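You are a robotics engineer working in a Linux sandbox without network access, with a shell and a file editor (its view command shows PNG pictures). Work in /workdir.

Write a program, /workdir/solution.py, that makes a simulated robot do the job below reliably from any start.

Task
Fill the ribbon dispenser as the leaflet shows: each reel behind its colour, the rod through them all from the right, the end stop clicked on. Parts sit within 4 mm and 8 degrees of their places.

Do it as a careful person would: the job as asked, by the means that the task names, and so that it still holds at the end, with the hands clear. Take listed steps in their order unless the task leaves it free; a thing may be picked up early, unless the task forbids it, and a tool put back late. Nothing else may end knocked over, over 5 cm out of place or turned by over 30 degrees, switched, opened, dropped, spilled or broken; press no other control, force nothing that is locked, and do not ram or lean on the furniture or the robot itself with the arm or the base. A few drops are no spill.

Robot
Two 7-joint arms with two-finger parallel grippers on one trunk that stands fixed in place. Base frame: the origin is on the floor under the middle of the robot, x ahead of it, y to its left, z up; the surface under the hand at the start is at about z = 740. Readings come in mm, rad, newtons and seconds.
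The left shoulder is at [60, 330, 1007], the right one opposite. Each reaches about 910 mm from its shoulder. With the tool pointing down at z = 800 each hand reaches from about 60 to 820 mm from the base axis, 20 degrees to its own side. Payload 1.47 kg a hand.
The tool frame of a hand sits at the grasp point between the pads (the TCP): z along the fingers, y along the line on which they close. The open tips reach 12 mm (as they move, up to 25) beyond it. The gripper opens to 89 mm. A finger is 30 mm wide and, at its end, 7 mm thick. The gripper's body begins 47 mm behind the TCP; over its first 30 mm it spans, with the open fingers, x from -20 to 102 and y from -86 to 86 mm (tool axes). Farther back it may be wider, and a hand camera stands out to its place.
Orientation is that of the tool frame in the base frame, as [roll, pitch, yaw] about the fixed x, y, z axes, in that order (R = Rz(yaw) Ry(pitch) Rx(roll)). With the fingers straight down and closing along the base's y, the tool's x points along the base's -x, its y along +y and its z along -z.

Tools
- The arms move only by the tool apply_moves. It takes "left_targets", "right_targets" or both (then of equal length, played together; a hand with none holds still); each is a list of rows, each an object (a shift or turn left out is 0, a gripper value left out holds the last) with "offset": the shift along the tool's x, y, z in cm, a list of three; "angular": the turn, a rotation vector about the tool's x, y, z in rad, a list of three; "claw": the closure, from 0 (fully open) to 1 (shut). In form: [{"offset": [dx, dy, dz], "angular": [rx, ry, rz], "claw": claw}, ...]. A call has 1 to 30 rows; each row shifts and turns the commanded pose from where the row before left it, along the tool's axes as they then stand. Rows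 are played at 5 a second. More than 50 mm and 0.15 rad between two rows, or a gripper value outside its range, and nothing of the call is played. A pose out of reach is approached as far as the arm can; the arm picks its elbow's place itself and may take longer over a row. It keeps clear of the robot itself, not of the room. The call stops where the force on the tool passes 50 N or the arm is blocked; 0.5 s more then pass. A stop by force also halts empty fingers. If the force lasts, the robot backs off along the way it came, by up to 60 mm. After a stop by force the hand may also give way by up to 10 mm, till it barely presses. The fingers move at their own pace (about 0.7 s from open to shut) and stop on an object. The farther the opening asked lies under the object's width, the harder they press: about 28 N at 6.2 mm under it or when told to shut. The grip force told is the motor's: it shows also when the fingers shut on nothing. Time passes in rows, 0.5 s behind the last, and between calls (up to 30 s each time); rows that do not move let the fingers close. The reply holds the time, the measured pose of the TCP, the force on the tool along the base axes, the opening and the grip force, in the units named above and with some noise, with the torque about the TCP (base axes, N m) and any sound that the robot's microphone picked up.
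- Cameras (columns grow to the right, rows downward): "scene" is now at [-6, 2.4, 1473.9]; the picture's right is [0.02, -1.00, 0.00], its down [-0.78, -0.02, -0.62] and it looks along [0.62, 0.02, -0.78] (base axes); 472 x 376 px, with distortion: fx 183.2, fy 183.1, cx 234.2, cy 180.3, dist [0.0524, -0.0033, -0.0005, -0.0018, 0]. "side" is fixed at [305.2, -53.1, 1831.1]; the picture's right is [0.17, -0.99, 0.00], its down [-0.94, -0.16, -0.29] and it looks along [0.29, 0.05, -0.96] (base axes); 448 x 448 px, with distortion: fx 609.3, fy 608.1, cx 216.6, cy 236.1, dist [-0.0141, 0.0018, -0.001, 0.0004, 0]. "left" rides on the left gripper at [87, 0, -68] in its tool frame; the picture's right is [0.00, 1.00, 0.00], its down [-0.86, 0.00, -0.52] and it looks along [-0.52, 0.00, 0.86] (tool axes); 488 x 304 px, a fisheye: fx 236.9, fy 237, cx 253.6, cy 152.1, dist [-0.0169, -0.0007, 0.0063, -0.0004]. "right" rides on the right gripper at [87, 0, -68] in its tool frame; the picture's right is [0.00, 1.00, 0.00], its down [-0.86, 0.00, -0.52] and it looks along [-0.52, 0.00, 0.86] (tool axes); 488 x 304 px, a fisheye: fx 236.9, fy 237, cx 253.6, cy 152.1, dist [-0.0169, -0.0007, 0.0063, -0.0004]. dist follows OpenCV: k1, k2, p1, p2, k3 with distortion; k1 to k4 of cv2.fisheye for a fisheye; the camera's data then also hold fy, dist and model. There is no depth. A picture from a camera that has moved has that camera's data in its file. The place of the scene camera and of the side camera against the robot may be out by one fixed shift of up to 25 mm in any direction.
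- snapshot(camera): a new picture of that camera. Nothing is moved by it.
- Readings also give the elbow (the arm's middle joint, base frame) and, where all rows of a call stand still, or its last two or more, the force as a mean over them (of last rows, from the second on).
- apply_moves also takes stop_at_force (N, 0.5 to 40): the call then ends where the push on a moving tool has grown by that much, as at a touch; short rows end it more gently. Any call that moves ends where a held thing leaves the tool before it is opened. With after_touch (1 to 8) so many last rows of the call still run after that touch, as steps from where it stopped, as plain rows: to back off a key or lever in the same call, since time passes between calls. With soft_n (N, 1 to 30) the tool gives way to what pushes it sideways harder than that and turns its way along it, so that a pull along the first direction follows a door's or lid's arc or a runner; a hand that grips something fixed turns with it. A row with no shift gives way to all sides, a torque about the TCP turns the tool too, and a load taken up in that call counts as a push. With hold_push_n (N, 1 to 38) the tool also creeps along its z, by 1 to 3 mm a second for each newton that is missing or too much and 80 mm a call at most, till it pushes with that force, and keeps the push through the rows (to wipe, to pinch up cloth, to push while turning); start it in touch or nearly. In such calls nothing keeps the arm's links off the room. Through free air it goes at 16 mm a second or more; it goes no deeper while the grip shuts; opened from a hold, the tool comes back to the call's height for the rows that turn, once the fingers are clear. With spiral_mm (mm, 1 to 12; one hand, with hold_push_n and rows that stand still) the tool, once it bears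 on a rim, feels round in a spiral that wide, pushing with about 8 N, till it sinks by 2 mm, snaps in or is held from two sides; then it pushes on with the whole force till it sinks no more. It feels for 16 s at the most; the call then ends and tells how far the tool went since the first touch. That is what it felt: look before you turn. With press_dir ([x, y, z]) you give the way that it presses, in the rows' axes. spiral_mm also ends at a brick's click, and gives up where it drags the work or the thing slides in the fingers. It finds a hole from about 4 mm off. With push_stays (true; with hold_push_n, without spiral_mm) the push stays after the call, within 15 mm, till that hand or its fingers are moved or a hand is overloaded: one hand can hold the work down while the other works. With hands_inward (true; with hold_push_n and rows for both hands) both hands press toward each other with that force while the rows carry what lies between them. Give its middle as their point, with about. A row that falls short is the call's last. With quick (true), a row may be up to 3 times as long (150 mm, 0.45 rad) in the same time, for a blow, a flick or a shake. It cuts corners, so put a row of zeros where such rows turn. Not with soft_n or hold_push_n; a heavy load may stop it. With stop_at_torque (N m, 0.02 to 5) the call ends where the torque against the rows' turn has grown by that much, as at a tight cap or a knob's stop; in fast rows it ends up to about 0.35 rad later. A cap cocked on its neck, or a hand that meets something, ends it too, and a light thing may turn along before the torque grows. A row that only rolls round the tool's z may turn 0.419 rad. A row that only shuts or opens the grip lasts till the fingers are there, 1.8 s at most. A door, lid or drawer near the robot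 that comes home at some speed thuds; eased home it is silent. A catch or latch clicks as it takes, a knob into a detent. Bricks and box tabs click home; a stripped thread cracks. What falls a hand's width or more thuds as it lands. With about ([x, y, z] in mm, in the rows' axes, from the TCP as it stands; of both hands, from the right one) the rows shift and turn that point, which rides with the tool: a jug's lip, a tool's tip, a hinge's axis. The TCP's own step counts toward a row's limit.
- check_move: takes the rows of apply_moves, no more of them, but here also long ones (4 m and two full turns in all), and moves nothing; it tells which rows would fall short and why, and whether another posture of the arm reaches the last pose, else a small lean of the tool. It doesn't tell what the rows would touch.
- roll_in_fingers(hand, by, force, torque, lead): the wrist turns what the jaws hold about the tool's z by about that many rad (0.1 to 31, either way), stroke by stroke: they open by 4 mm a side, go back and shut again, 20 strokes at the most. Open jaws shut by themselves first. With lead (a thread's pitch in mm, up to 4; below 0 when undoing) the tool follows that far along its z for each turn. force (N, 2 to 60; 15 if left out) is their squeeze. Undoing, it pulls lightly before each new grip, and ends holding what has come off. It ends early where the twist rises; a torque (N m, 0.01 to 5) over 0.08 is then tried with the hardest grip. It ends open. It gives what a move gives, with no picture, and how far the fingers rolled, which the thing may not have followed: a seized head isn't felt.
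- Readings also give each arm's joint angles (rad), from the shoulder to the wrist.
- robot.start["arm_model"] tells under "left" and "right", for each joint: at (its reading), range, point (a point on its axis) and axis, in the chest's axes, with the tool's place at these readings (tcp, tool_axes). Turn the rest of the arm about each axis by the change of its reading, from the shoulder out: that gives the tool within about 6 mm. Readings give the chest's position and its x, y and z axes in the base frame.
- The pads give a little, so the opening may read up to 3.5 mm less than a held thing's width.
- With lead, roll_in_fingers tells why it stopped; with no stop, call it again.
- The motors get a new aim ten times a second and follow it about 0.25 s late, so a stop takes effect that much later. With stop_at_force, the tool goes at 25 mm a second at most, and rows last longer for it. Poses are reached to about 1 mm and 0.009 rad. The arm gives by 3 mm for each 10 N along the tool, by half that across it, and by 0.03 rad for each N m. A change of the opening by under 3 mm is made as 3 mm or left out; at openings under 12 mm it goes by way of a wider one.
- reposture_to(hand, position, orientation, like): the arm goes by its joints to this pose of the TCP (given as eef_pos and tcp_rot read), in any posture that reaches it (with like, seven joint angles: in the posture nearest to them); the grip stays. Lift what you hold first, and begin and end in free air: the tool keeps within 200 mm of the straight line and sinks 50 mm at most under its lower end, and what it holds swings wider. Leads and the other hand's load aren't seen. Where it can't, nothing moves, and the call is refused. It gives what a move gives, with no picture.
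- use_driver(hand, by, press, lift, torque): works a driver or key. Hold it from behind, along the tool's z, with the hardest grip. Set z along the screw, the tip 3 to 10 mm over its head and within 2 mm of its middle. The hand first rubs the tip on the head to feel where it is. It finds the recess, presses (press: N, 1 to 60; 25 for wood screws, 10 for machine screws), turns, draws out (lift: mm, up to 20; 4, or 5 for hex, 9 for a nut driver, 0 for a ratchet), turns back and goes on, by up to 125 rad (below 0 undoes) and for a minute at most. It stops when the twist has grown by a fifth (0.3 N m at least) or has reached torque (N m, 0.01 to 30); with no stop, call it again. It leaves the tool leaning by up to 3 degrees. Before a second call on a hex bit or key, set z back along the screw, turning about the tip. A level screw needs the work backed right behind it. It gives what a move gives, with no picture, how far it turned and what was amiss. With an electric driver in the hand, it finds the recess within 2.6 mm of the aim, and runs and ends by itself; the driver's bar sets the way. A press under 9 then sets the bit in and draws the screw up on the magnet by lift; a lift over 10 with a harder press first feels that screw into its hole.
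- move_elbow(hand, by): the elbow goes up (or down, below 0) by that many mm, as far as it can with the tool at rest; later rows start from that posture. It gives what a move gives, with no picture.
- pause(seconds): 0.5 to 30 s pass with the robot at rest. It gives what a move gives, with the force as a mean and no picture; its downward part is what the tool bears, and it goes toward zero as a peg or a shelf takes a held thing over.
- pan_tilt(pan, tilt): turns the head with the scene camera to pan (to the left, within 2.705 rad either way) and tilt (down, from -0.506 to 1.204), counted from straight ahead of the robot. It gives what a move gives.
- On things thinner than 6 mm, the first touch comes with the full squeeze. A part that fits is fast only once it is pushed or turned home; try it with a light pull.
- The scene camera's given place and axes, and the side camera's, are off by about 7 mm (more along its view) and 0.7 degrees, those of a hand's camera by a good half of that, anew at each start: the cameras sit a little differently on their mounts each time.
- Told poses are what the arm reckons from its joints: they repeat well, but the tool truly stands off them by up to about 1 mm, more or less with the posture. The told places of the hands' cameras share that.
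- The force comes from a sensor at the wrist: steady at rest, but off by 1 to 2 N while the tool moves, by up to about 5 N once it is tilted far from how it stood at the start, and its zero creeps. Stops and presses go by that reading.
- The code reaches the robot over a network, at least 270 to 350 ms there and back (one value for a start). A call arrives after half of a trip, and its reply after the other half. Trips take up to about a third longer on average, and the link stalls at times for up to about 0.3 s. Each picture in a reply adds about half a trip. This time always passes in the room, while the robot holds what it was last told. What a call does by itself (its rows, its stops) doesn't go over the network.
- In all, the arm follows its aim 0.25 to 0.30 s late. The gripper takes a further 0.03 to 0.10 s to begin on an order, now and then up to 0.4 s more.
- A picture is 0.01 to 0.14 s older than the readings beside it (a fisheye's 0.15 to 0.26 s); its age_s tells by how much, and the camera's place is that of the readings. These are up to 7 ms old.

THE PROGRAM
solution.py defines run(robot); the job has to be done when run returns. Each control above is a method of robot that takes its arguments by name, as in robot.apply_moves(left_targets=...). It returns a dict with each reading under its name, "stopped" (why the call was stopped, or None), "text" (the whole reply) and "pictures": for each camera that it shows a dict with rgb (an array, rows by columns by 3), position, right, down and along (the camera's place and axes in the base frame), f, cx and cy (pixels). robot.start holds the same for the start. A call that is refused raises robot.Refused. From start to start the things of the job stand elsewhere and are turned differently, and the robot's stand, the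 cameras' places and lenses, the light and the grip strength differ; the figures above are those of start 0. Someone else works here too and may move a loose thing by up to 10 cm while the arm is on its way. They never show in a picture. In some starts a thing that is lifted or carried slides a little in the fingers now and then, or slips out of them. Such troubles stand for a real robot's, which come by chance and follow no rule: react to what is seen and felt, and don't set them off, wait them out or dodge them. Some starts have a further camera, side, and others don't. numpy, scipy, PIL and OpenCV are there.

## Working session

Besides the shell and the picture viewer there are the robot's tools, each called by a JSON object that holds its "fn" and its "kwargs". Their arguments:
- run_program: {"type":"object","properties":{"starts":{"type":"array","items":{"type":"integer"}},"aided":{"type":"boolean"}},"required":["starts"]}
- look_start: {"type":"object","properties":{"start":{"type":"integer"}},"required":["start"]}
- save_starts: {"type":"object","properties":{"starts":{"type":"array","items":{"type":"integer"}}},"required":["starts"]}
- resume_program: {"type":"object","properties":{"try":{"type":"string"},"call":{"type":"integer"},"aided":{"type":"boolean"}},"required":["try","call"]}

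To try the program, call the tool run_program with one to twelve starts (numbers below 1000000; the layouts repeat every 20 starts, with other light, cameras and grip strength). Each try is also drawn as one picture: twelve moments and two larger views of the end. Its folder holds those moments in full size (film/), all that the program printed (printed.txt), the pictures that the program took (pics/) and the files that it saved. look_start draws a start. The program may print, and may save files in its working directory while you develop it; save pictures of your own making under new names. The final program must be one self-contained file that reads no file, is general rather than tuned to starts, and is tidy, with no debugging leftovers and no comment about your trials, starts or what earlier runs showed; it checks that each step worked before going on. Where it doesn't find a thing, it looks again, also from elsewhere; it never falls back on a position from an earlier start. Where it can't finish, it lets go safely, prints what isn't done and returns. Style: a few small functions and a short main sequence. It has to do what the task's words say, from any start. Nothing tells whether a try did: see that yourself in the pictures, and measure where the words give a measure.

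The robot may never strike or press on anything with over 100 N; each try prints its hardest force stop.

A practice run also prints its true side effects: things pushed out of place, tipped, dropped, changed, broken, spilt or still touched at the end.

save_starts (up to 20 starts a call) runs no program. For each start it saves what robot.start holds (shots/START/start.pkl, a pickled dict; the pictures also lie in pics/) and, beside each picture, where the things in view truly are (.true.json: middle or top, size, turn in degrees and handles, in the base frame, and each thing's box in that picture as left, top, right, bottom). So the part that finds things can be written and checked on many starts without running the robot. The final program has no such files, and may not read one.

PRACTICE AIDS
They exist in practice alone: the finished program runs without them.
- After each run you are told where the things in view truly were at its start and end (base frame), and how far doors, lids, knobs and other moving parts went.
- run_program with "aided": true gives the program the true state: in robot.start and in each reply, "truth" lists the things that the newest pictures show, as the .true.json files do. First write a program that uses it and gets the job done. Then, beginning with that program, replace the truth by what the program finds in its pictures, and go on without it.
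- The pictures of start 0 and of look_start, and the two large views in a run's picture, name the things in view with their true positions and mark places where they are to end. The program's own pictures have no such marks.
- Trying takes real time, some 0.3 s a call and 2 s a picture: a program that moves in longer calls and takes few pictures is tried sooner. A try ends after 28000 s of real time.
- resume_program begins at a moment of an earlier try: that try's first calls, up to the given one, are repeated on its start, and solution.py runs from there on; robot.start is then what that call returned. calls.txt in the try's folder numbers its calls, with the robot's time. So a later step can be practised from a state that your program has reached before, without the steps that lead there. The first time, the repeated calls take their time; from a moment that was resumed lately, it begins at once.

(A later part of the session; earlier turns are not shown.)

```bash
cd /workdir; cat dev/m1.py; cat dev/e3.py; cat dev/sheet.py; cat dev/rect.py; cat dev/kin.py
```

```text
from cam0 import *
L=pickle.load(open('../runs/002_start7/log.pkl','rb'))
def squares(x0):
    X,Y,yaw,z,off,pitch,w,h=x0
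    o,R=frame(X,Y,z,yaw); P=[];N=[];K=[]
    for i in range(6):
        c=np.array([(i-2.5)*pitch,off,0])
        for n in ([1,0],[-1,0],[0,1],[0,-1]):
            for t in (-5,-2.5,0,2.5,5):
                P.append(c+[n[0]*w/2+abs(n[1])*t,n[1]*h/2+abs(n[0])*t,0]);N.append([n[0],n[1],0]);K.append(i)
    return np.array(P)@R.T+o,np.array(N)@R.T,np.array(K)
def measure(cam,P,N,rng):
    uv=cam.proj(P); d=cam.proj(P+N*0.1)-uv
    T=np.cross(N,[0,0,1]); t=cam.proj(P+T*0.1)-uv; n=np.column_stack([-t[:,1],t[:,0]]); n/=np.linalg.norm(n,axis=1)[:,None]; n*=np.sign((n*d).sum(1))[:,None]
    s=np.arange(-rng,rng+.01,.25)
    img=cv2.GaussianBlur(cam.rgb.astype(np.float32),(0,0),0.6)
    pr=sample(img,uv[:,None]+n[:,None]*s[None,:,None]).min(-1)
    g=ndi.gaussian_filter1d(pr,2,axis=1,order=1)
    j=g[:,1:-1].argmax(1)+1; a,b,c=[g[np.arange(len(j)),j+k] for k in(-1,0,1)]
    off=s[j]+.25*.5*(a-c)/np.minimum(a-2*b+c,-1e-6)
    return uv+n*np.clip(off,-rng,rng)[:,None],n,b>2
idx=[0,1,2,3,4,5,20,21]
idx=[0,1,2,3,4,5]
x=np.array([633,-4,np.radians(-103),752,-38,25.5,19,18]); corr=np.zeros(6)
# blob init
import colorsys
def blobs(cam,x):
    P,N,K=squares(x); out=[]
    hsv=cv2.cvtColor(cam.rgb,cv2.COLOR_RGB2HSV)
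    for i,(h0,h1) in [(2,(20,32)),(3,(50,80)),(4,(105,118))]:
        m=((hsv[...,0]>=h0)&(hsv[...,0]<=h1)&(hsv[...,1]>140)&(hsv[...,2]>(130 if i==2 else 60))).astype(np.uint8)
        n,lab,st,ce=cv2.connectedComponentsWithStats(m); u=cam.proj(P[K==i].mean(0))
        d=np.linalg.norm(ce-u,axis=1)+1000*(st[:,4]<90); d[0]=1e4; out.append((i,ce[d.argmin()]))
    return out
B={i:blobs(Cam(L[i]['pic']),x) for i in idx}
print(B)
def r0(v):
    xx=x.copy(); xx[[0,1,2,3]]=v[:4]; P,N,K=squares(xx)
    return np.concatenate([Cam(L[i]['pic'],v[4:]).proj(P[K==k].mean(0))-u for i in idx for k,u in B[i]]+[v[4:7]/10,v[7:]/0.02])
s=least_squares(r0,np.r_[x[:4],corr],loss="cauchy",f_scale=3); x[:4]=s.x[:4]; corr=s.x[4:]; print(s.x.round(3),np.abs(s.fun).max())
for it,rng in enumerate([3,2,2,2]):
    P,N,K=squares(x); M={i:measure(Cam(L[i]['pic'],corr),P,N,rng) for i in idx}
    def res(v):
        xx=np.r_[v[:4],x[4],v[4:7]]; P,N,K=squares(xx); o=[]
        for i in idx:
            u,n,ok=M[i]; o.append(((Cam(L[i]['pic'],v[7:]).proj(P)-u)*n).sum(1)[ok])
        return np.concatenate(o)
    s=least_squares(res,np.r_[x[:4],x[5:],corr],loss='soft_l1',f_scale=0.3,x_scale='jac')
    x=np.r_[s.x[:4],x[4],s.x[4:7]]; corr=s.x[7:]
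    print(x.round(2),np.degrees(x[2]).round(2),corr[:3].round(2),np.degrees(corr[3:]).round(2),np.median(np.abs(s.fun)),len(s.fun))
C=np.linalg.inv(s.jac.T@s.jac)*0.2**2; print(np.sqrt(np.diag(C)).round(4))
pickle.dump((x,corr),open('m1.pkl','wb'))
for i in idx:
    u,n,ok=M[i]; P,N,K=squares(x); r=((Cam(L[i]['pic'],corr).proj(P)-u)*n).sum(1); print(i,np.median(np.abs(r[ok])).round(2), np.linalg.lstsq(n[ok],r[ok],rcond=None)[0].round(2))
def run(robot):
    b = Bot(robot)
    def J(h): print('   J', b.last[h+'_joint angles'], b.last[h+'_elbow'])
    try:
        for h,sg in (('left',1),('right',-1)):
            b.last=robot.reposture_to(hand=h,position=[500,sg*340,990],orientation=Rot.from_matrix(down(-90*sg,-15)).as_euler('xyz').tolist(),like=[0.2,0,-0.1,1.9,0.25,1.2,1.57]); J(h)
        for h,sg in (('left',1),('right',-1)):
            b.snap(h,'survey')
            for y in (180,20):
                b.go(h,[(np.array([500,sg*y,990.]),down(-90*sg,-15))]); J(h); b.snap(h,'survey')
            b.go(h,[(np.array([500,sg*340,990.]),down(-90*sg,-15))]); J(h)
        b.snap('scene','scene')
    finally:
        b.save()
import pickle,sys,numpy as np
from PIL import Image, ImageDraw
def sheet(L,idx,name,cols=3,sc=1.3):
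    w,h=int(488*sc),int(304*sc); rows=(len(idx)+cols-1)//cols
    W=Image.new('RGB',(w*cols,h*rows))
    for k,i in enumerate(idx):
        im=Image.fromarray(L[i]['pic']['rgb']).resize((w,h),Image.LANCZOS)
        ImageDraw.Draw(im).text((5,5),f'{i} '+L[i]['tag'],fill=(255,0,0))
        W.paste(im,((k%cols)*w,(k//cols)*h))
    W.save(name)
if __name__=='__main__':
    L=pickle.load(open(sys.argv[1]+'/log.pkl','rb'))
    idx=eval(sys.argv[2]) if len(sys.argv)>2 else range(len(L))
    sheet(L,list(idx),'/workdir/v/a.png',int(sys.argv[3]) if len(sys.argv)>3 else 3,float(sys.argv[4]) if len(sys.argv)>4 else 1.2)
from cam0 import *
def rect(cam,o,ex,ey,xr,yr,sc=6,gain=1.0,gamma=1.0,grid=10,label=''):
    xs=np.arange(xr[0],xr[1],1/sc); ys=np.arange(yr[1],yr[0],-1/sc)
    X,Y=np.meshgrid(xs,ys); P=np.asarray(o)+X[...,None]*np.asarray(ex)+Y[...,None]*np.asarray(ey)
    uv=cam.proj(P).astype(np.float32); im=cv2.remap(cam.rgb,uv[...,0],uv[...,1],cv2.INTER_CUBIC)
    im=(np.clip((im/255.*gain),0,1)**gamma*255).astype(np.uint8); I=Image.fromarray(im); d=ImageDraw.Draw(I)
    for x in range(int(np.ceil(xr[0]/grid))*grid,int(xr[1]),grid):
        d.text(((x-xr[0])*sc+2,0),str(x),fill=(0,255,255))
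        for y in range(int(np.ceil(yr[0]/grid))*grid,int(yr[1])+1,grid):
            u,v=(x-xr[0])*sc,(yr[1]-y)*sc; d.line([u-3,v,u+3,v],fill=(0,255,255)); d.line([u,v-3,u,v+3],fill=(0,255,255))
    for y in range(int(np.ceil(yr[0]/grid))*grid,int(yr[1]),grid): d.text((0,(yr[1]-y)*sc),str(y),fill=(0,255,255))
    d.text((30,14),label,fill=(255,255,0))
    return I
def tile(ims,cols,name):
    w=max(i.width for i in ims); h=max(i.height for i in ims); W=Image.new('RGB',(w*cols,h*((len(ims)+cols-1)//cols)))
    for k,i in enumerate(ims): W.paste(i,((k%cols)*w,(k//cols)*h))
    W.save(name)
import numpy as np, pickle
from scipy.spatial.transform import Rotation as Rot
from scipy.optimize import least_squares
from base0 import down
S=pickle.load(open('../shots/0/start.pkl','rb'))
def fk(h,q,S=S):
    m=S['arm_model'][h]; T=np.eye(4); pts=[]
    for i in range(7):
        a=np.array(m['axis'][i]); p=np.array(m['point'][i]); pts.append(T[:3,:3]@p+T[:3,3]+[0,0,1007])
        R=Rot.from_rotvec(a/np.linalg.norm(a)*(q[i]-m['at'][i])).as_matrix(); A=np.eye(4); A[:3,:3]=R; A[:3,3]=p-R@p; T=T@A
    return T[:3,:3]@np.array(m['tcp'])+T[:3,3]+[0,0,1007], T[:3,:3]@np.array(m['tool_axes']).T, pts
def ik(h,p,R,q0,w=np.array([0,0,1,0,0,0,0.])):
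    def f(q):
        a,A,_=fk(h,q); return np.r_[(a-p),300*Rot.from_matrix(A@R.T).as_rotvec(),w*(q-q0)]
    s=least_squares(f,q0); return s.x,np.abs(s.fun[:6]).max()
if __name__=='__main__':
    for s in range(20):
        st=pickle.load(open(f'../shots/{s}/start.pkl','rb')); print(s,st['chest position'],st['left_joint angles'],st['right_joint angles'])
    for h,sg in (('left',1),('right',-1)):
        for j3 in (0,0.3,-0.3):
            q,e=ik(h,np.array([480,sg*330,980.]),down(-90*sg),np.array([0,0.1,j3,1.6,0,1.5,1.57*sg])); print(h,q.round(2),round(e,2),fk(h,q)[2][3].round())
```

```bash
cd /workdir; python3 dev/sheet.py runs/002_start7 "[0,1,2,3,7,8,12,13,17,18,21,22]" 3 1.3; cp v/a.png v/b.png; python3 dev/sheet.py runs/004_start20 "range(6)" 3 1.3
```

```text
(no output)
```

View /workdir/v/b.png

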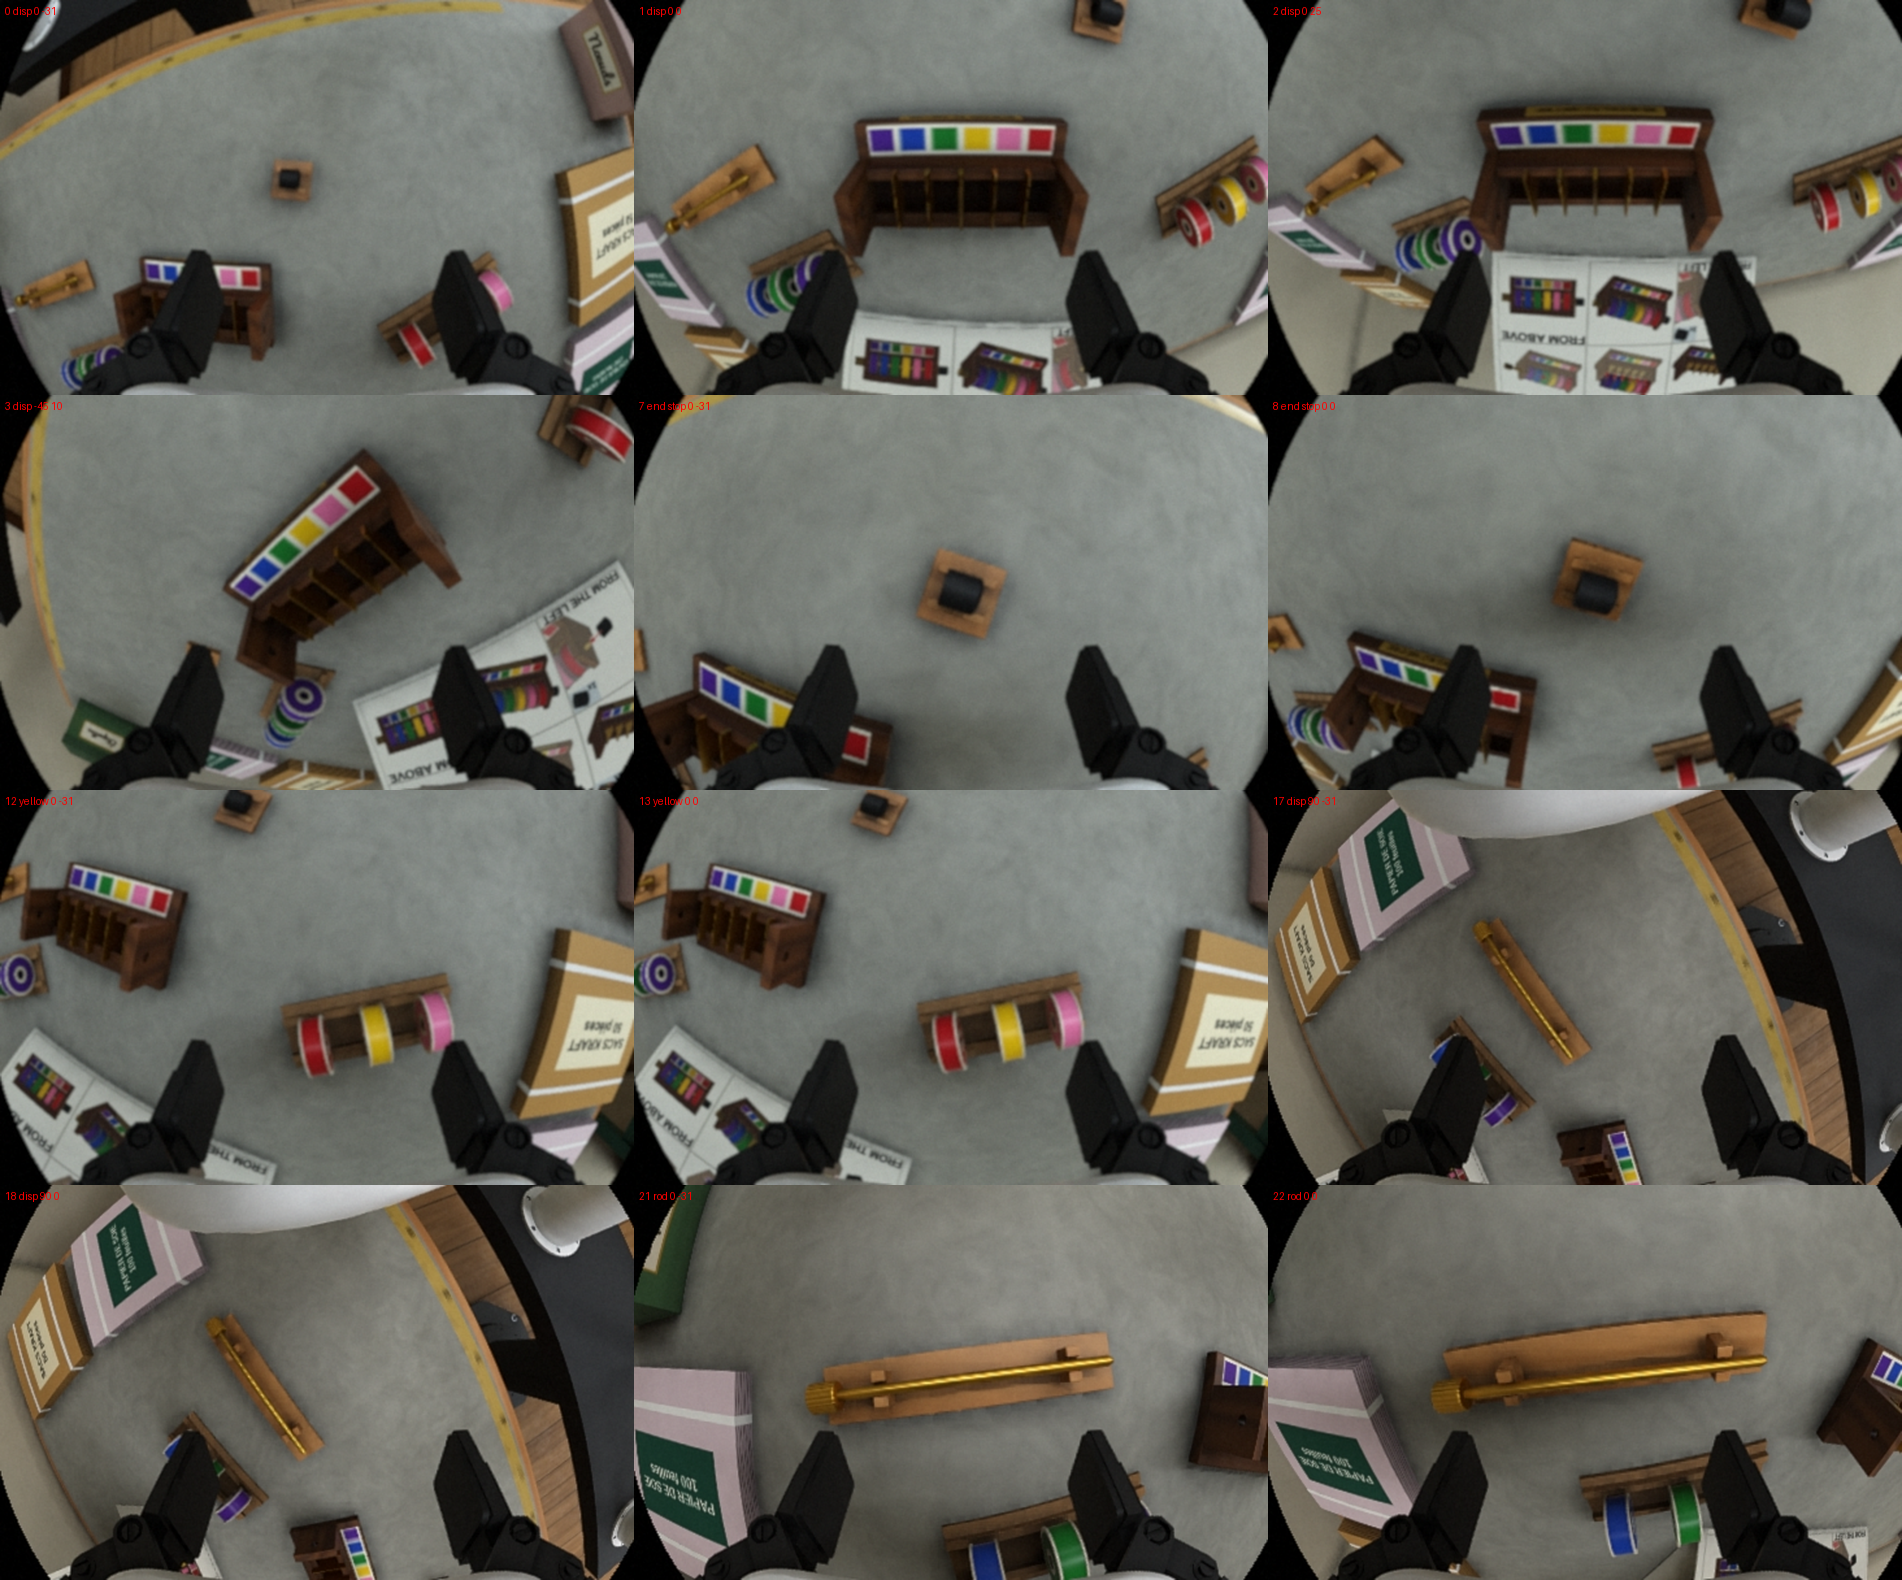

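View /workdir/v/a.png

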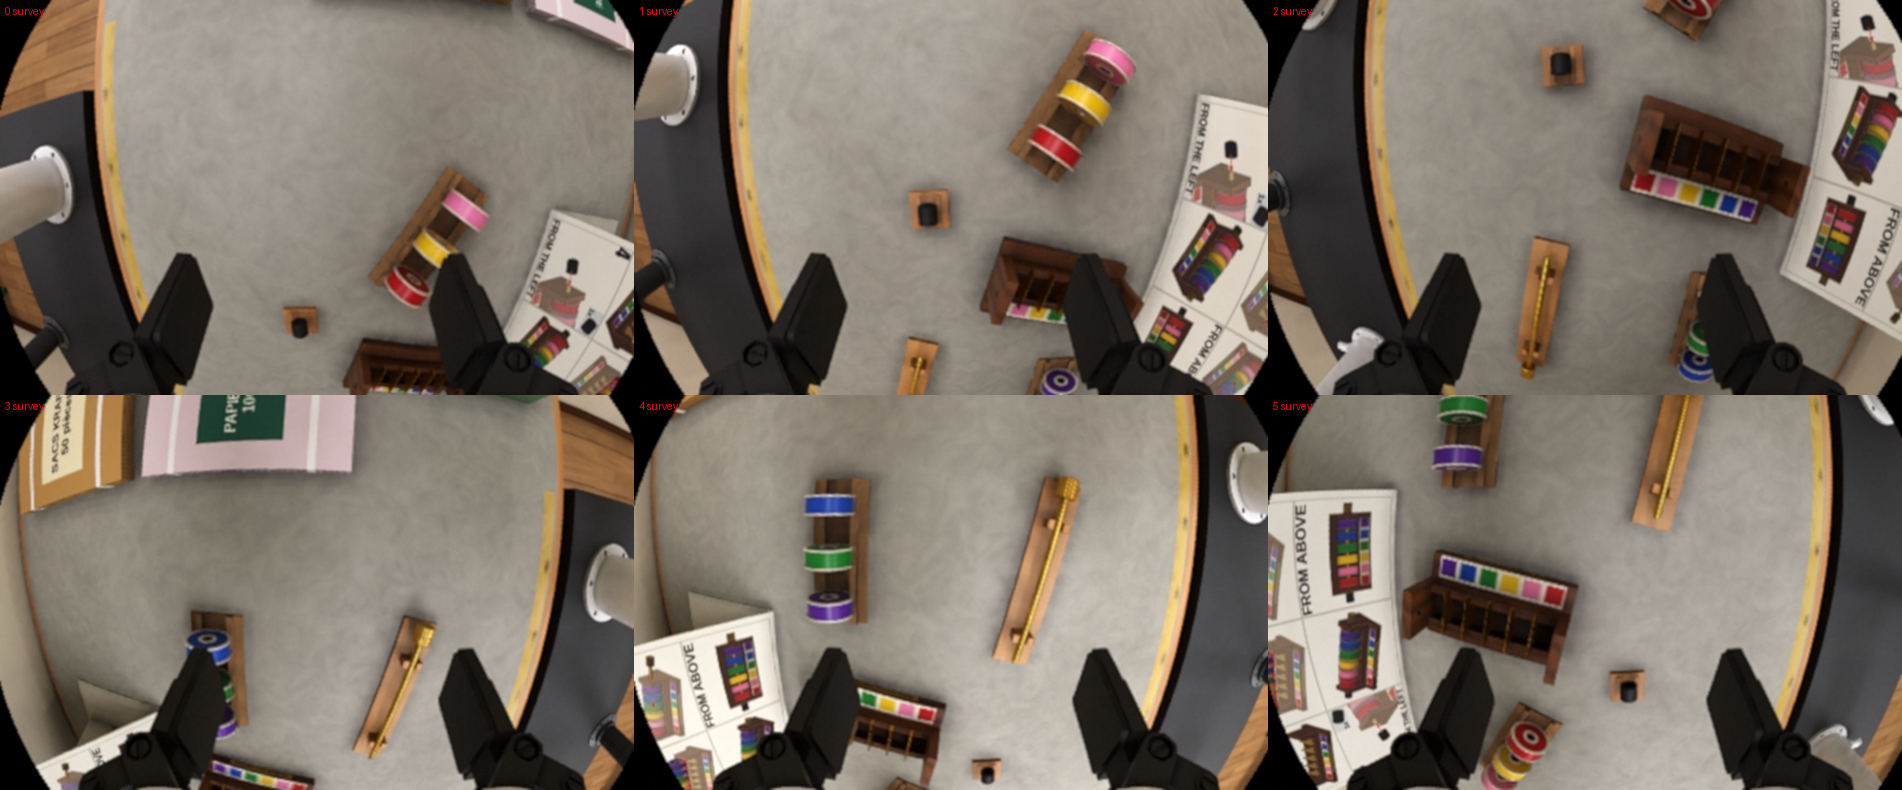

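View /workdir/start0/pics/000_scene.png

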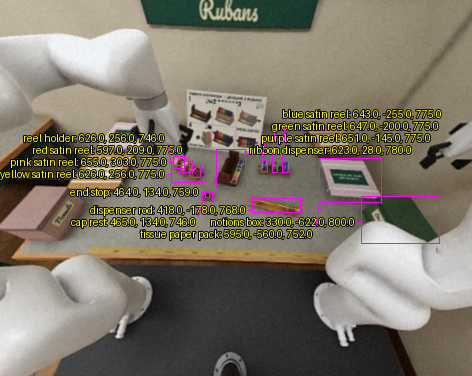

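```bash
cd /workdir; ls shots/0 shots/0/pics; python3 - <<'E'
import json,glob
T={}
for f in glob.glob('shots/0/**/*.true.json',recursive=True):
    d=json.load(open(f))
    d=d if isinstance(d,list) else d.get('things',d)
    for t in d: T[(t['name'],tuple(t['centre']))]=t
for t in T.values(): print({k:v for k,v in t.items() if k!='box'})
E
```

```text
shots/0:
pics
start.pkl

shots/0/pics:
000_left.json
000_left.png
000_left.true.json
000_right.json
000_right.png
000_right.true.json
000_scene.json
000_scene.png
000_scene.true.json
000_side.json
000_side.png
000_side.true.json
{'name': 'ribbon dispenser', 'centre': [623.0, 28.0, 780.0], 'size': [177.0, 105.0, 80.0], 'yaw': -15.0, 'tilt': 0, 'foot_top_z': [740.0, 820.0]}
{'name': 'pink satin reel', 'centre': [655.0, 303.0, 775.0], 'size': [56.0, 56.0, 20.0], 'yaw': 58.0, 'tilt': 90, 'foot_top_z': [747.0, 803.0]}
{'name': 'yellow satin reel', 'centre': [626.0, 256.0, 775.0], 'size': [56.0, 56.0, 20.0], 'yaw': 58.0, 'tilt': 90, 'foot_top_z': [747.0, 803.0]}
{'name': 'red satin reel', 'centre': [597.0, 209.0, 775.0], 'size': [56.0, 56.0, 20.0], 'yaw': 58.0, 'tilt': 90, 'foot_top_z': [747.0, 803.0]}
{'name': 'purple satin reel', 'centre': [651.0, -145.0, 775.0], 'size': [56.0, 56.0, 20.0], 'yaw': 86.0, 'tilt': 90, 'foot_top_z': [747.0, 803.0]}
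{'name': 'green satin reel', 'centre': [647.0, -200.0, 775.0], 'size': [56.0, 56.0, 20.0], 'yaw': 86.0, 'tilt': 90, 'foot_top_z': [747.0, 803.0]}
{'name': 'blue satin reel', 'centre': [643.0, -255.0, 775.0], 'size': [56.0, 56.0, 20.0], 'yaw': 86.0, 'tilt': 90, 'foot_top_z': [747.0, 803.0]}
{'name': 'dispenser rod', 'centre': [418.0, -178.0, 768.0], 'size': [22.0, 22.0, 212.0], 'yaw': -14.0, 'tilt': 90, 'foot_top_z': [755.0, 781.0]}
{'name': 'end stop', 'centre': [464.0, 134.0, 759.0], 'size': [22.0, 22.0, 22.0], 'yaw': -178.0, 'tilt': 90, 'foot_top_z': [747.0, 771.0]}
{'name': 'notions box', 'centre': [330.0, -622.0, 800.0], 'size': [170.0, 115.0, 120.0], 'yaw': 180.0, 'tilt': 0, 'foot_top_z': [740.0, 860.0]}
{'name': 'tissue paper pack', 'centre': [595.0, -560.0, 752.0], 'size': [220.0, 240.0, 25.0], 'yaw': -93.0, 'tilt': 0, 'foot_top_z': [740.0, 765.0]}
{'name': 'cap rest', 'centre': [465.0, 134.0, 746.0], 'size': [44.0, 44.0, 12.0], 'yaw': -87.0, 'tilt': 0, 'foot_top_z': [740.0, 751.0]}
{'name': 'reel holder', 'centre': [626.0, 256.0, 746.0], 'size': [170.0, 70.0, 12.0], 'yaw': -122.0, 'tilt': 0, 'foot_top_z': [740.0, 752.0]}
```

```bash
cd /workdir; cat > dev/lay.py <<'E'
import json,glob,pickle,numpy as np,cv2
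def things(s):
    T={}
    for f in glob.glob(f'/workdir/shots/{s}/pics/*.true.json'):
        d=json.load(open(f)); d=d if isinstance(d,list) else d.get('things',d)
        for t in d: T[(t['name'],tuple(t['centre']))]=t
    return list(T.values())
if __name__=='__main__':
    sc=0.42; W,H=int(900*sc),int(700*sc); out=np.full((H*4,W*5,3),255,np.uint8)
    for s in range(20):
        im=out[s//5*H:(s//5+1)*H,s%5*W:(s%5+1)*W]
        P=lambda p:(int((450-p[1])*sc),int((900-p[0])*sc))
        for x in range(300,900,100): cv2.line(im,P((x,450)),P((x,-450)),(230,230,230))
        for y in range(-400,401,100): cv2.line(im,P((200,y)),P((900,y)),(230,230,230))
        for t in things(s):
            n=t['name']; a=np.radians(t['yaw']); w,h=t['size'][:2]; col=(0,0,0)
            if 'satin' in n: w,h=20,56; col=(0,0,255)
            if n=='dispenser rod': w,h=22,212; col=(0,160,200)
            if n=='ribbon dispenser': col=(200,0,0)
            R=np.array([[np.cos(a),-np.sin(a)],[np.sin(a),np.cos(a)]]); c=np.array(t['centre'][:2])
            cv2.polylines(im,[np.array([P(c+R@[i*w/2,j*h/2]) for i,j in((1,1),(1,-1),(-1,-1),(-1,1))])],True,col)
            if n=='ribbon dispenser': cv2.line(im,P(c),P(c+R@[88,0]),col,2)
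        cv2.putText(im,str(s),(5,20),0,.6,(0,0,0)); cv2.rectangle(im,(0,0),(W-1,H-1),(0,0,0))
    cv2.imwrite('/workdir/v/a.png',out)
E
python3 dev/lay.py
```

```text
(no output)
```

View /workdir/v/a.png

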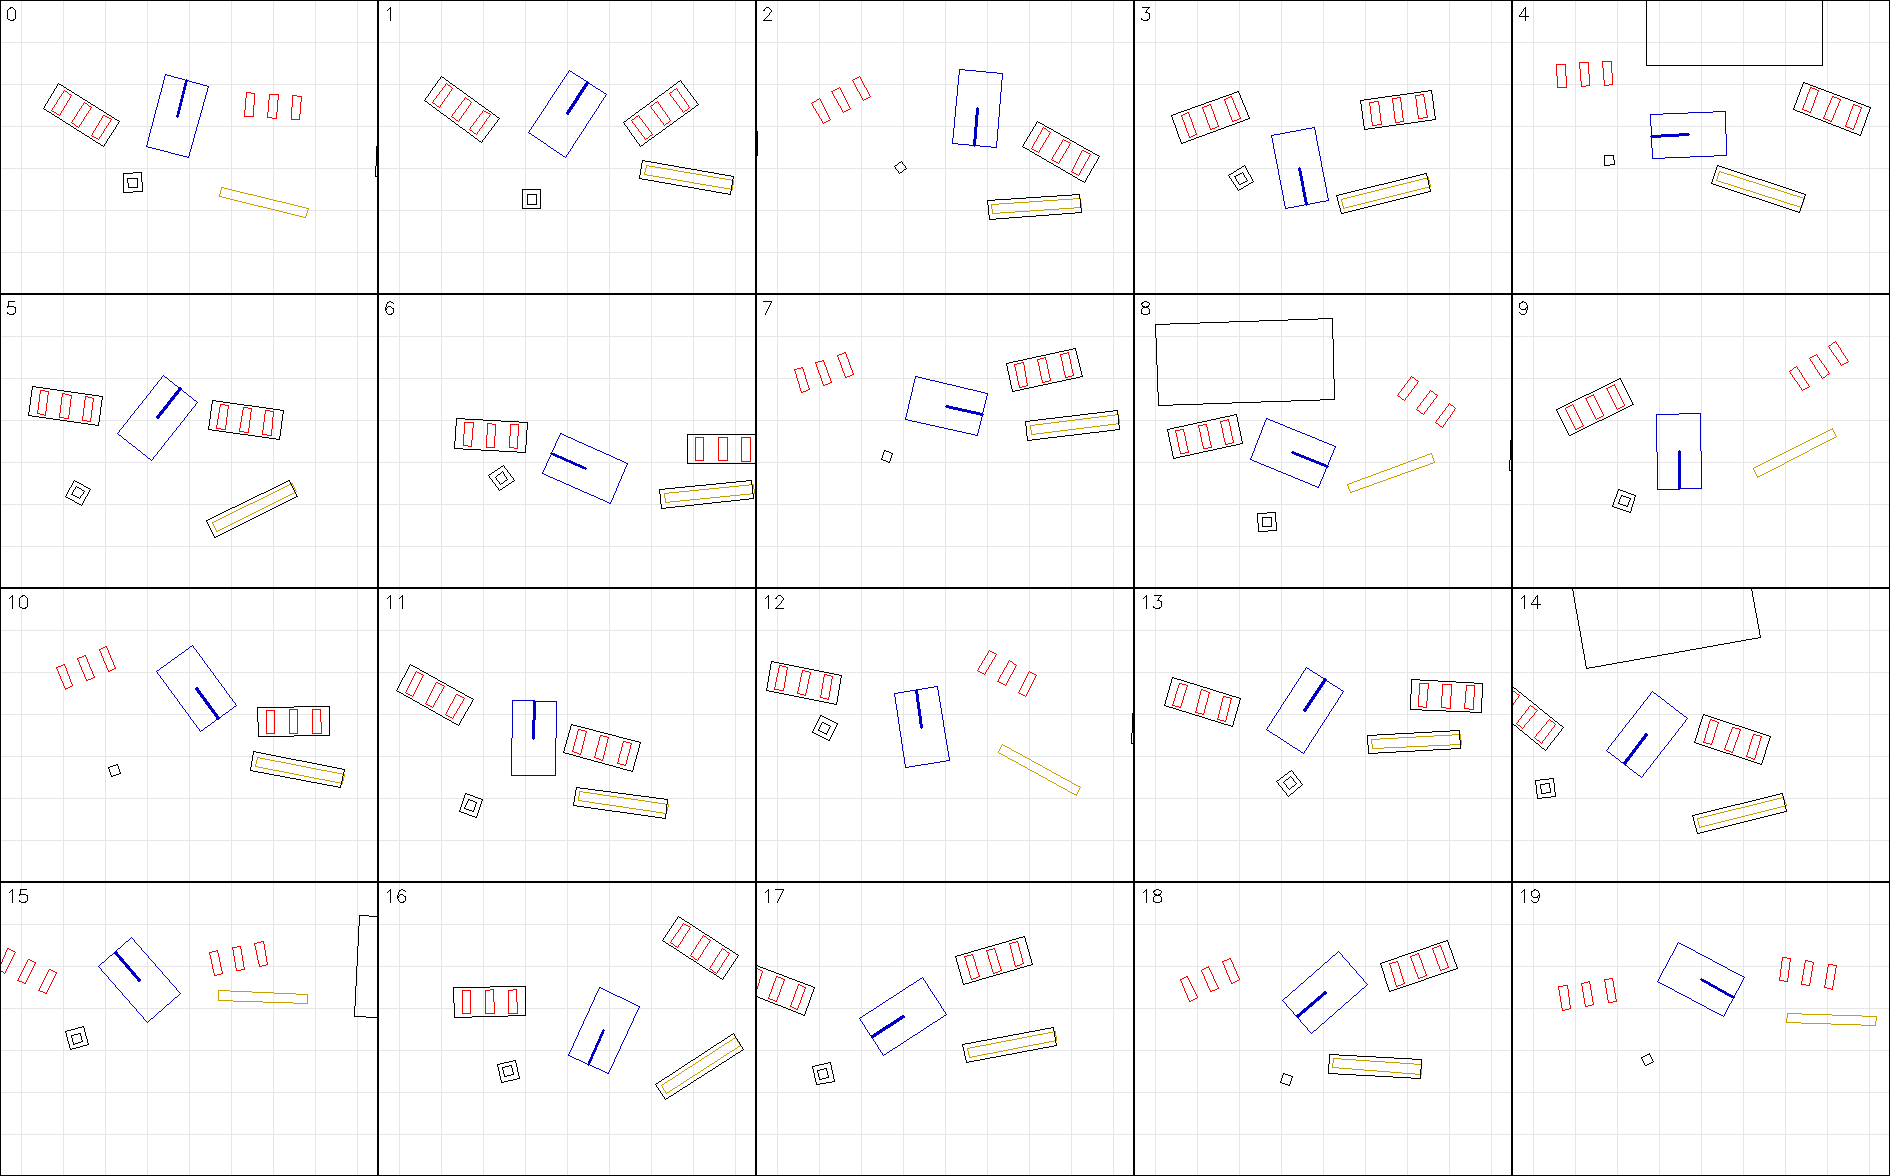

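```bash
cd /workdir; cat > dev/p_geo.py <<'E'
import numpy as np, cv2
from scipy import ndimage
from scipy.optimize import least_squares
from scipy.spatial.transform import Rotation

def frame(place=(0, 0, 0), axes=np.eye(3)):
    pose = np.eye(4)
    pose[:3, :3], pose[:3, 3] = axes, place
    return pose


def shift(x=0.0, y=0.0, z=0.0):
    return frame((x, y, z))


def turn(axis, degrees):
    return frame(axes=Rotation.from_euler(axis, degrees, degrees=True).as_matrix())


def apply(pose, points):
    return np.asarray(points) @ pose[:3, :3].T + pose[:3, 3]


def heading(pose):
    return np.degrees(np.arctan2(pose[1, 0], pose[0, 0]))


def wrap(degrees):
    return (degrees + 180) % 360 - 180


def gap(a, b):
    """Distance in mm and angle in degrees between two poses."""
    angle = Rotation.from_matrix(a[:3, :3].T @ b[:3, :3]).magnitude()
    return np.linalg.norm(a[:3, 3] - b[:3, 3]), np.degrees(angle)


inv = np.linalg.inv
DOWN = turn('y', 180)
TABLE = 740.0


class Hand:
    def __init__(self, robot, name):
        self.robot, self.name = robot, name
        self.side = 1 if name == 'left' else -1
        self.read(robot.start)
        self.aim = self.pose

    def read(self, reply):
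        self.reply = reply
        axes = Rotation.from_euler('xyz', reply[self.name + '_tcp_rot']).as_matrix()
        self.pose = frame(reply[self.name + '_eef_pos'], axes)
        self.width = reply[self.name + '_width']
        self.force = np.array(reply[self.name + '_force'])

    def rows(self, path, step):
        rows, pose = [], self.aim
        for goal in path:
            way = goal[:3, 3] - pose[:3, 3]
            spin = Rotation.from_matrix(pose[:3, :3].T @ goal[:3, :3]).as_rotvec()
            count = int(max(np.linalg.norm(way) / step, np.linalg.norm(spin) / min(0.14, step / 200))) + 1
            for i in range(count):
                axes = pose[:3, :3] @ Rotation.from_rotvec(spin * i / count).as_matrix()
                rows.append({'offset': (axes.T @ way / count / 10).tolist(), 'angular': (spin / count).tolist()})
            pose = goal
        return rows

    def play(self, rows, **options):
        for first in range(0, len(rows), 30):
            self.read(self.robot.apply_moves(**{self.name + '_targets': rows[first:first + 30]}, **options))
            if self.reply['stopped'] or 'out of reach' in self.reply['text']:
                self.aim = self.pose
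                return False
        return True

    def move(self, *path, step=40, width=None, **options):
        rows = self.rows(path, step)
        if width is not None:
            rows[0]['claw'] = 1 - width / 88.8
        arrived = self.play(rows, **options)
        if arrived:
            self.aim = path[-1]
        return arrived

    def settle(self, goal, **options):
        for _ in range(3):
            if not self.move(goal, **options):
                return False
            far, angle = gap(self.pose, goal)
            if far < 0.9 and angle < 0.45:
                break
            self.aim = self.pose
        return True

    def grip(self, width):
        self.play([{'claw': 1 - width / 88.8}])
E
cat > dev/logwrap.py <<'E'

# ---- dev harness ----
import pickle as _pk, time as _tm, traceback as _tb
_LOG = []; _TXT = open('trace.txt', 'w')
def note(*a):
    print(*[np.round(x, 2).tolist() if isinstance(x, (np.ndarray, float)) else x for x in a], file=_TXT, flush=True)
def _P(T):
    return '(%.1f %.1f %.1f | %.2f %.2f %.2f)' % (*T[:3, 3], *Rotation.from_matrix(T[:3, :3]).as_euler('xyz', degrees=True))
class _Proxy:
    def __init__(s, r): s._r = r; s.start = r.start; s.Refused = r.Refused; s.last = r.start; s.n = 0; s.tag = ''
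    def __getattr__(s, name):
        f = getattr(s._r, name)
        def call(**kw):
            s.n += 1
            rep = f(**kw)
            if name == 'snapshot':
                c = kw['camera']
                _LOG.append(dict(tag=s.tag, n=s.n, cam=c, pic=rep['pictures'][c], read={k: v for k, v in rep.items() if k != 'pictures'}, last={k: v for k, v in s.last.items() if k != 'pictures'}))
                note('#%d snap %s -> pic %d %s' % (s.n, c, len(_LOG) - 1, s.tag))
            elif name != 'check_move':
                s.last = rep
                hs = [h for h in ('left', 'right') if kw.get(h + '_targets') or kw.get('hand') == h]
                opts = {k: v for k, v in kw.items() if 'targets' not in k and k not in ('like', 'position', 'orientation', 'hand')}
                lines = [l for l in rep['text'].split('\n') if not any(l.startswith(p) for p in ('left_', 'right_', 'clock', 'chest', 'head', 'truth'))]
                note('#%d t=%.1f %s' % (s.n, rep['clock'], name[:5]), *['%s[%d] p=%s F=%s w=%s g=%s' % (h[0], len(kw.get(h + '_targets', [])), rep[h + '_eef_pos'], rep[h + '_force'], rep[h + '_width'], rep[h + '_grasp_force']) for h in hs], opts or '', ' '.join(lines)[:260])
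            return rep
        return call
_run = run
def run(robot):
    try:
        _run(_Proxy(robot))
    except Exception:
        note(_tb.format_exc()); print('EXCEPTION', _tb.format_exc()[-300:])
    finally:
        _pk.dump(_LOG, open('log.pkl', 'wb')); _TXT.close()
E
cat > dev/e4.py <<'E'
COL = ['red', 'pink', 'yellow', 'green', 'blue', 'purple']
def run(robot):
    L, R = Hand(robot, 'left'), Hand(robot, 'right'); K = {}
    def look(h, tag):
        robot.tag = tag; r = robot.snapshot(camera=h if isinstance(h, str) else h.name)
        for t in r['truth']: K[t['name']] = t
    def T(name, off=0):
        t = [v for k, v in K.items() if k.startswith(name)][0]
        return shift(*t['centre']) @ turn('z', t['yaw'] + off)
    def tool(h, P):
        return P if np.sin(np.radians(heading(P))) * h.side < 0 else P @ turn('z', 180)
    def home(h, y=340): return shift(500, h.side * y, 990) @ turn('z', -90 * h.side) @ turn('y', 15) @ DOWN
    for h in (L, R):
        P = home(h)
        h.read(robot.reposture_to(hand=h.name, position=P[:3, 3].tolist(), orientation=Rotation.from_matrix(P[:3, :3]).as_euler('xyz').tolist(), like=[0.2, 0, -0.1, 1.9, 0.25, 1.2, 1.57])); h.aim = h.pose
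    for h in (L, R):
        look(h, 'survey')
        for y in (180, 20): h.move(home(h, y)); look(h, 'survey')
        h.move(home(h))
    def disp(): return T('ribbon disp') @ shift(z=-40)
    for h, idx in ((L, (0, 1, 2)), (R, (5, 4, 3))):
        for yaw, pitch in ((0, 0), (-35, 20), (35, 20), (0, -15)):
            P = tool(h, disp() @ shift(0, -36, 19)) @ turn('z', yaw) @ turn('y', -pitch) @ DOWN @ shift(0, 0, -125)
            h.move(P); look(h, 'cal')
        for i in idx:
            nm = COL[i] + ' satin'
            off = -4 if i not in (0, 5) else 4
            if i == 3: off = 0
            off = -off
            G = lambda: tool(h, T(nm)) @ shift(off, 0, 14) @ DOWN
            h.move(shift(z=110) @ G(), width=74); look(h, 'hover ' + COL[i])
            h.move(shift(z=110) @ G(), shift(z=45) @ G()); look(h, 'near ' + COL[i])
            h.settle(shift(z=45) @ G()); h.move(G(), step=10, stop_at_force=5); look(h, 'around ' + COL[i])
            g = h.pose; h.grip(45); look(h, 'grip ' + COL[i])
            h.move(shift(z=100) @ G(), step=25); look(h, 'lifted ' + COL[i])
            S = lambda: tool(h, disp() @ shift((i - 2.5) * 26, 8, 60)) @ shift(off, 0, 14) @ DOWN
            h.move(shift(z=75) @ S(), step=30); look(h, 'above ' + COL[i])
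            h.settle(shift(z=25) @ S(), step=15); look(h, 'enter ' + COL[i])
            h.move(shift(z=-3) @ S(), step=4, stop_at_force=4); look(h, 'seated ' + COL[i])
            note('seat dz', h.pose[2, 3] - S()[2, 3])
            h.grip(66); h.move(shift(z=75) @ S(), step=25); look(h, 'placed ' + COL[i])
            note(COL[i], _P(inv(disp()) @ T(nm)), K[nm + ' reel'])
        h.move(home(h))
    h = R
    G = lambda: tool(h, T('dispenser rod', 90)) @ shift(-100.5, 0, 17) @ DOWN
    h.move(shift(z=110) @ G(), width=50); look(h, 'hover rod')
    h.move(shift(z=45) @ G()); look(h, 'near rod')
    h.settle(shift(z=45) @ G()); h.move(G(), step=10, stop_at_force=5); look(h, 'around rod')
    h.grip(0); look(h, 'grip rod')
    h.move(shift(z=90) @ G(), step=20); look(h, 'lifted rod'); note(K['dispenser rod'])
    S = lambda d: disp() @ shift(88.5 + 16.5 + d, 8, 60 + 17) @ turn('z', 180) @ DOWN
    h.move(shift(z=60) @ S(205), step=25); h.settle(S(205), step=15); look(h, 'rod ready')
    for yaw, pitch, roll in ((0, 0, 0), (0, 0, 35), (0, -15, 0)):
        L.move(disp() @ shift(130, 0, 60) @ turn('z', yaw) @ turn('x', roll) @ turn('y', -pitch) @ DOWN @ shift(0, 0, -125)); look(L, 'rod view')
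    note(K['dispenser rod'], K['ribbon dispenser'])
E
cat dev/p_geo.py dev/e4.py dev/logwrap.py > solution.py; python3 -c "import ast;ast.parse(open('solution.py').read())"
```

```text
(no output)
```

{"fn": "run_program", "kwargs": {"starts": [8,19], "aided": true}}

```text
start 8: the program ran to its end; ended at 254 s after 190 calls; force stops 0; side effects: ribbon rod is still touched; picture: runs/005_start8/film.png
truly, at the start (base frame, mm): ribbon dispenser middle [522.0, 72.0, 780.0], turned -112.0 degrees; pink satin reel middle [549.0, 335.0, 775.0], turned 102.0 degrees; yellow satin reel middle [561.0, 281.0, 775.0], turned 102.0 degrees; red satin reel middle [572.0, 228.0, 775.0], turned 102.0 degrees; purple satin reel middle [674.0, -203.0, 775.0], turned 54.0 degrees; green satin reel middle [642.0, -247.0, 775.0], turned 54.0 degrees; blue satin reel middle [610.0, -292.0, 775.0], turned 54.0 degrees; dispenser rod middle [473.0, -162.0, 768.0], turned 20.0 degrees; end stop middle [357.0, 133.0, 759.0], turned -178.0 degrees; notions box middle [330.0, -622.0, 800.0], turned 180.0 degrees; tissue paper pack middle [595.0, -560.0, 752.0], turned -93.0 degrees; cap rest middle [357.0, 133.0, 746.0], turned -87.0 degrees; reel holder middle [561.0, 281.0, 746.0], turned -78.0 degrees; leaflet middle [738.0, 185.0, 873.0], turned -88.0 degrees
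truly, at the end (base frame, mm): ribbon dispenser middle [522.0, 69.0, 780.0], turned -112.0 degrees; pink satin reel middle [549.0, 336.0, 775.0], turned -59.0 degrees; yellow satin reel middle [561.0, 282.0, 775.0], turned -168.0 degrees; red satin reel middle [554.0, 127.0, 798.0], turned 158.0 degrees; purple satin reel middle [504.0, 6.0, 798.0], turned 158.0 degrees; green satin reel middle [515.0, 54.0, 810.0], turned 20.0 degrees; blue satin reel middle [514.0, 28.0, 799.0], turned 138.0 degrees; dispenser rod middle [450.0, -128.0, 799.0], turned -22.0 degrees; end stop middle [357.0, 133.0, 759.0], turned -178.0 degrees; rod rest middle [470.0, -157.0, 755.0], turned -70.0 degrees; reel holder middle [642.0, -247.0, 746.0], turned -126.0 degrees; cap rest middle [357.0, 133.0, 746.0], turned -87.0 degrees; leaflet middle [738.0, 185.0, 873.0], turned -88.0 degrees; tissue paper pack middle [595.0, -560.0, 752.0], turned -93.0 degrees; notions box middle [330.0, -622.0, 800.0], turned 180.0 degrees; reel holder middle [561.0, 281.0, 746.0], turned -78.0 degrees

start 19: the program ran to its end; ended at 259 s after 189 calls; force stops 0; side effects: ribbon rod is still touched; picture: runs/005_start19/film.png
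truly, at the start (base frame, mm): ribbon dispenser middle [667.0, 0.0, 780.0], turned -118.0 degrees; pink satin reel middle [624.0, 324.0, 775.0], turned 99.0 degrees; yellow satin reel middle [633.0, 270.0, 775.0], turned 100.0 degrees; red satin reel middle [642.0, 215.0, 775.0], turned 100.0 degrees; purple satin reel middle [692.0, -200.0, 775.0], turned 81.0 degrees; green satin reel middle [683.0, -254.0, 775.0], turned 81.0 degrees; blue satin reel middle [674.0, -308.0, 775.0], turned 81.0 degrees; dispenser rod middle [572.0, -311.0, 768.0], turned -2.0 degrees; end stop middle [478.0, 128.0, 759.0], turned -155.0 degrees; notions box middle [380.0, -672.0, 800.0], turned 180.0 degrees; notions box middle [380.0, 672.0, 800.0], turned 0.0 degrees; paper bag pack middle [645.0, 610.0, 755.0], turned -88.0 degrees; tissue paper pack middle [645.0, -610.0, 752.0], turned -93.0 degrees
truly, at the end (base frame, mm): ribbon dispenser middle [667.0, 0.0, 780.0], turned -118.0 degrees; pink satin reel middle [617.0, 329.0, 776.0], turned -66.0 degrees; yellow satin reel middle [629.0, 269.0, 775.0], turned 10.0 degrees; red satin reel middle [703.0, 53.0, 798.0], turned -28.0 degrees; purple satin reel middle [643.0, -62.0, 798.0], turned 152.0 degrees; green satin reel middle [683.0, -254.0, 775.0], turned 170.0 degrees; blue satin reel middle [657.0, -37.0, 798.0], turned 153.0 degrees; dispenser rod middle [576.0, -189.0, 796.0], turned -17.0 degrees; end stop middle [478.0, 128.0, 759.0], turned -155.0 degrees; rod rest middle [572.0, -305.0, 755.0], turned -92.0 degrees; reel holder middle [683.0, -254.0, 746.0], turned -99.0 degrees; cap rest middle [479.0, 129.0, 746.0], turned -65.0 degrees; leaflet middle [899.0, 11.0, 873.0], turned -81.0 degrees; tissue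 paper pack middle [645.0, -610.0, 752.0], turned -93.0 degrees; notions box middle [380.0, -672.0, 800.0], turned 180.0 degrees; reel holder middle [629.0, 269.0, 746.0], turned -80.0 degrees
```

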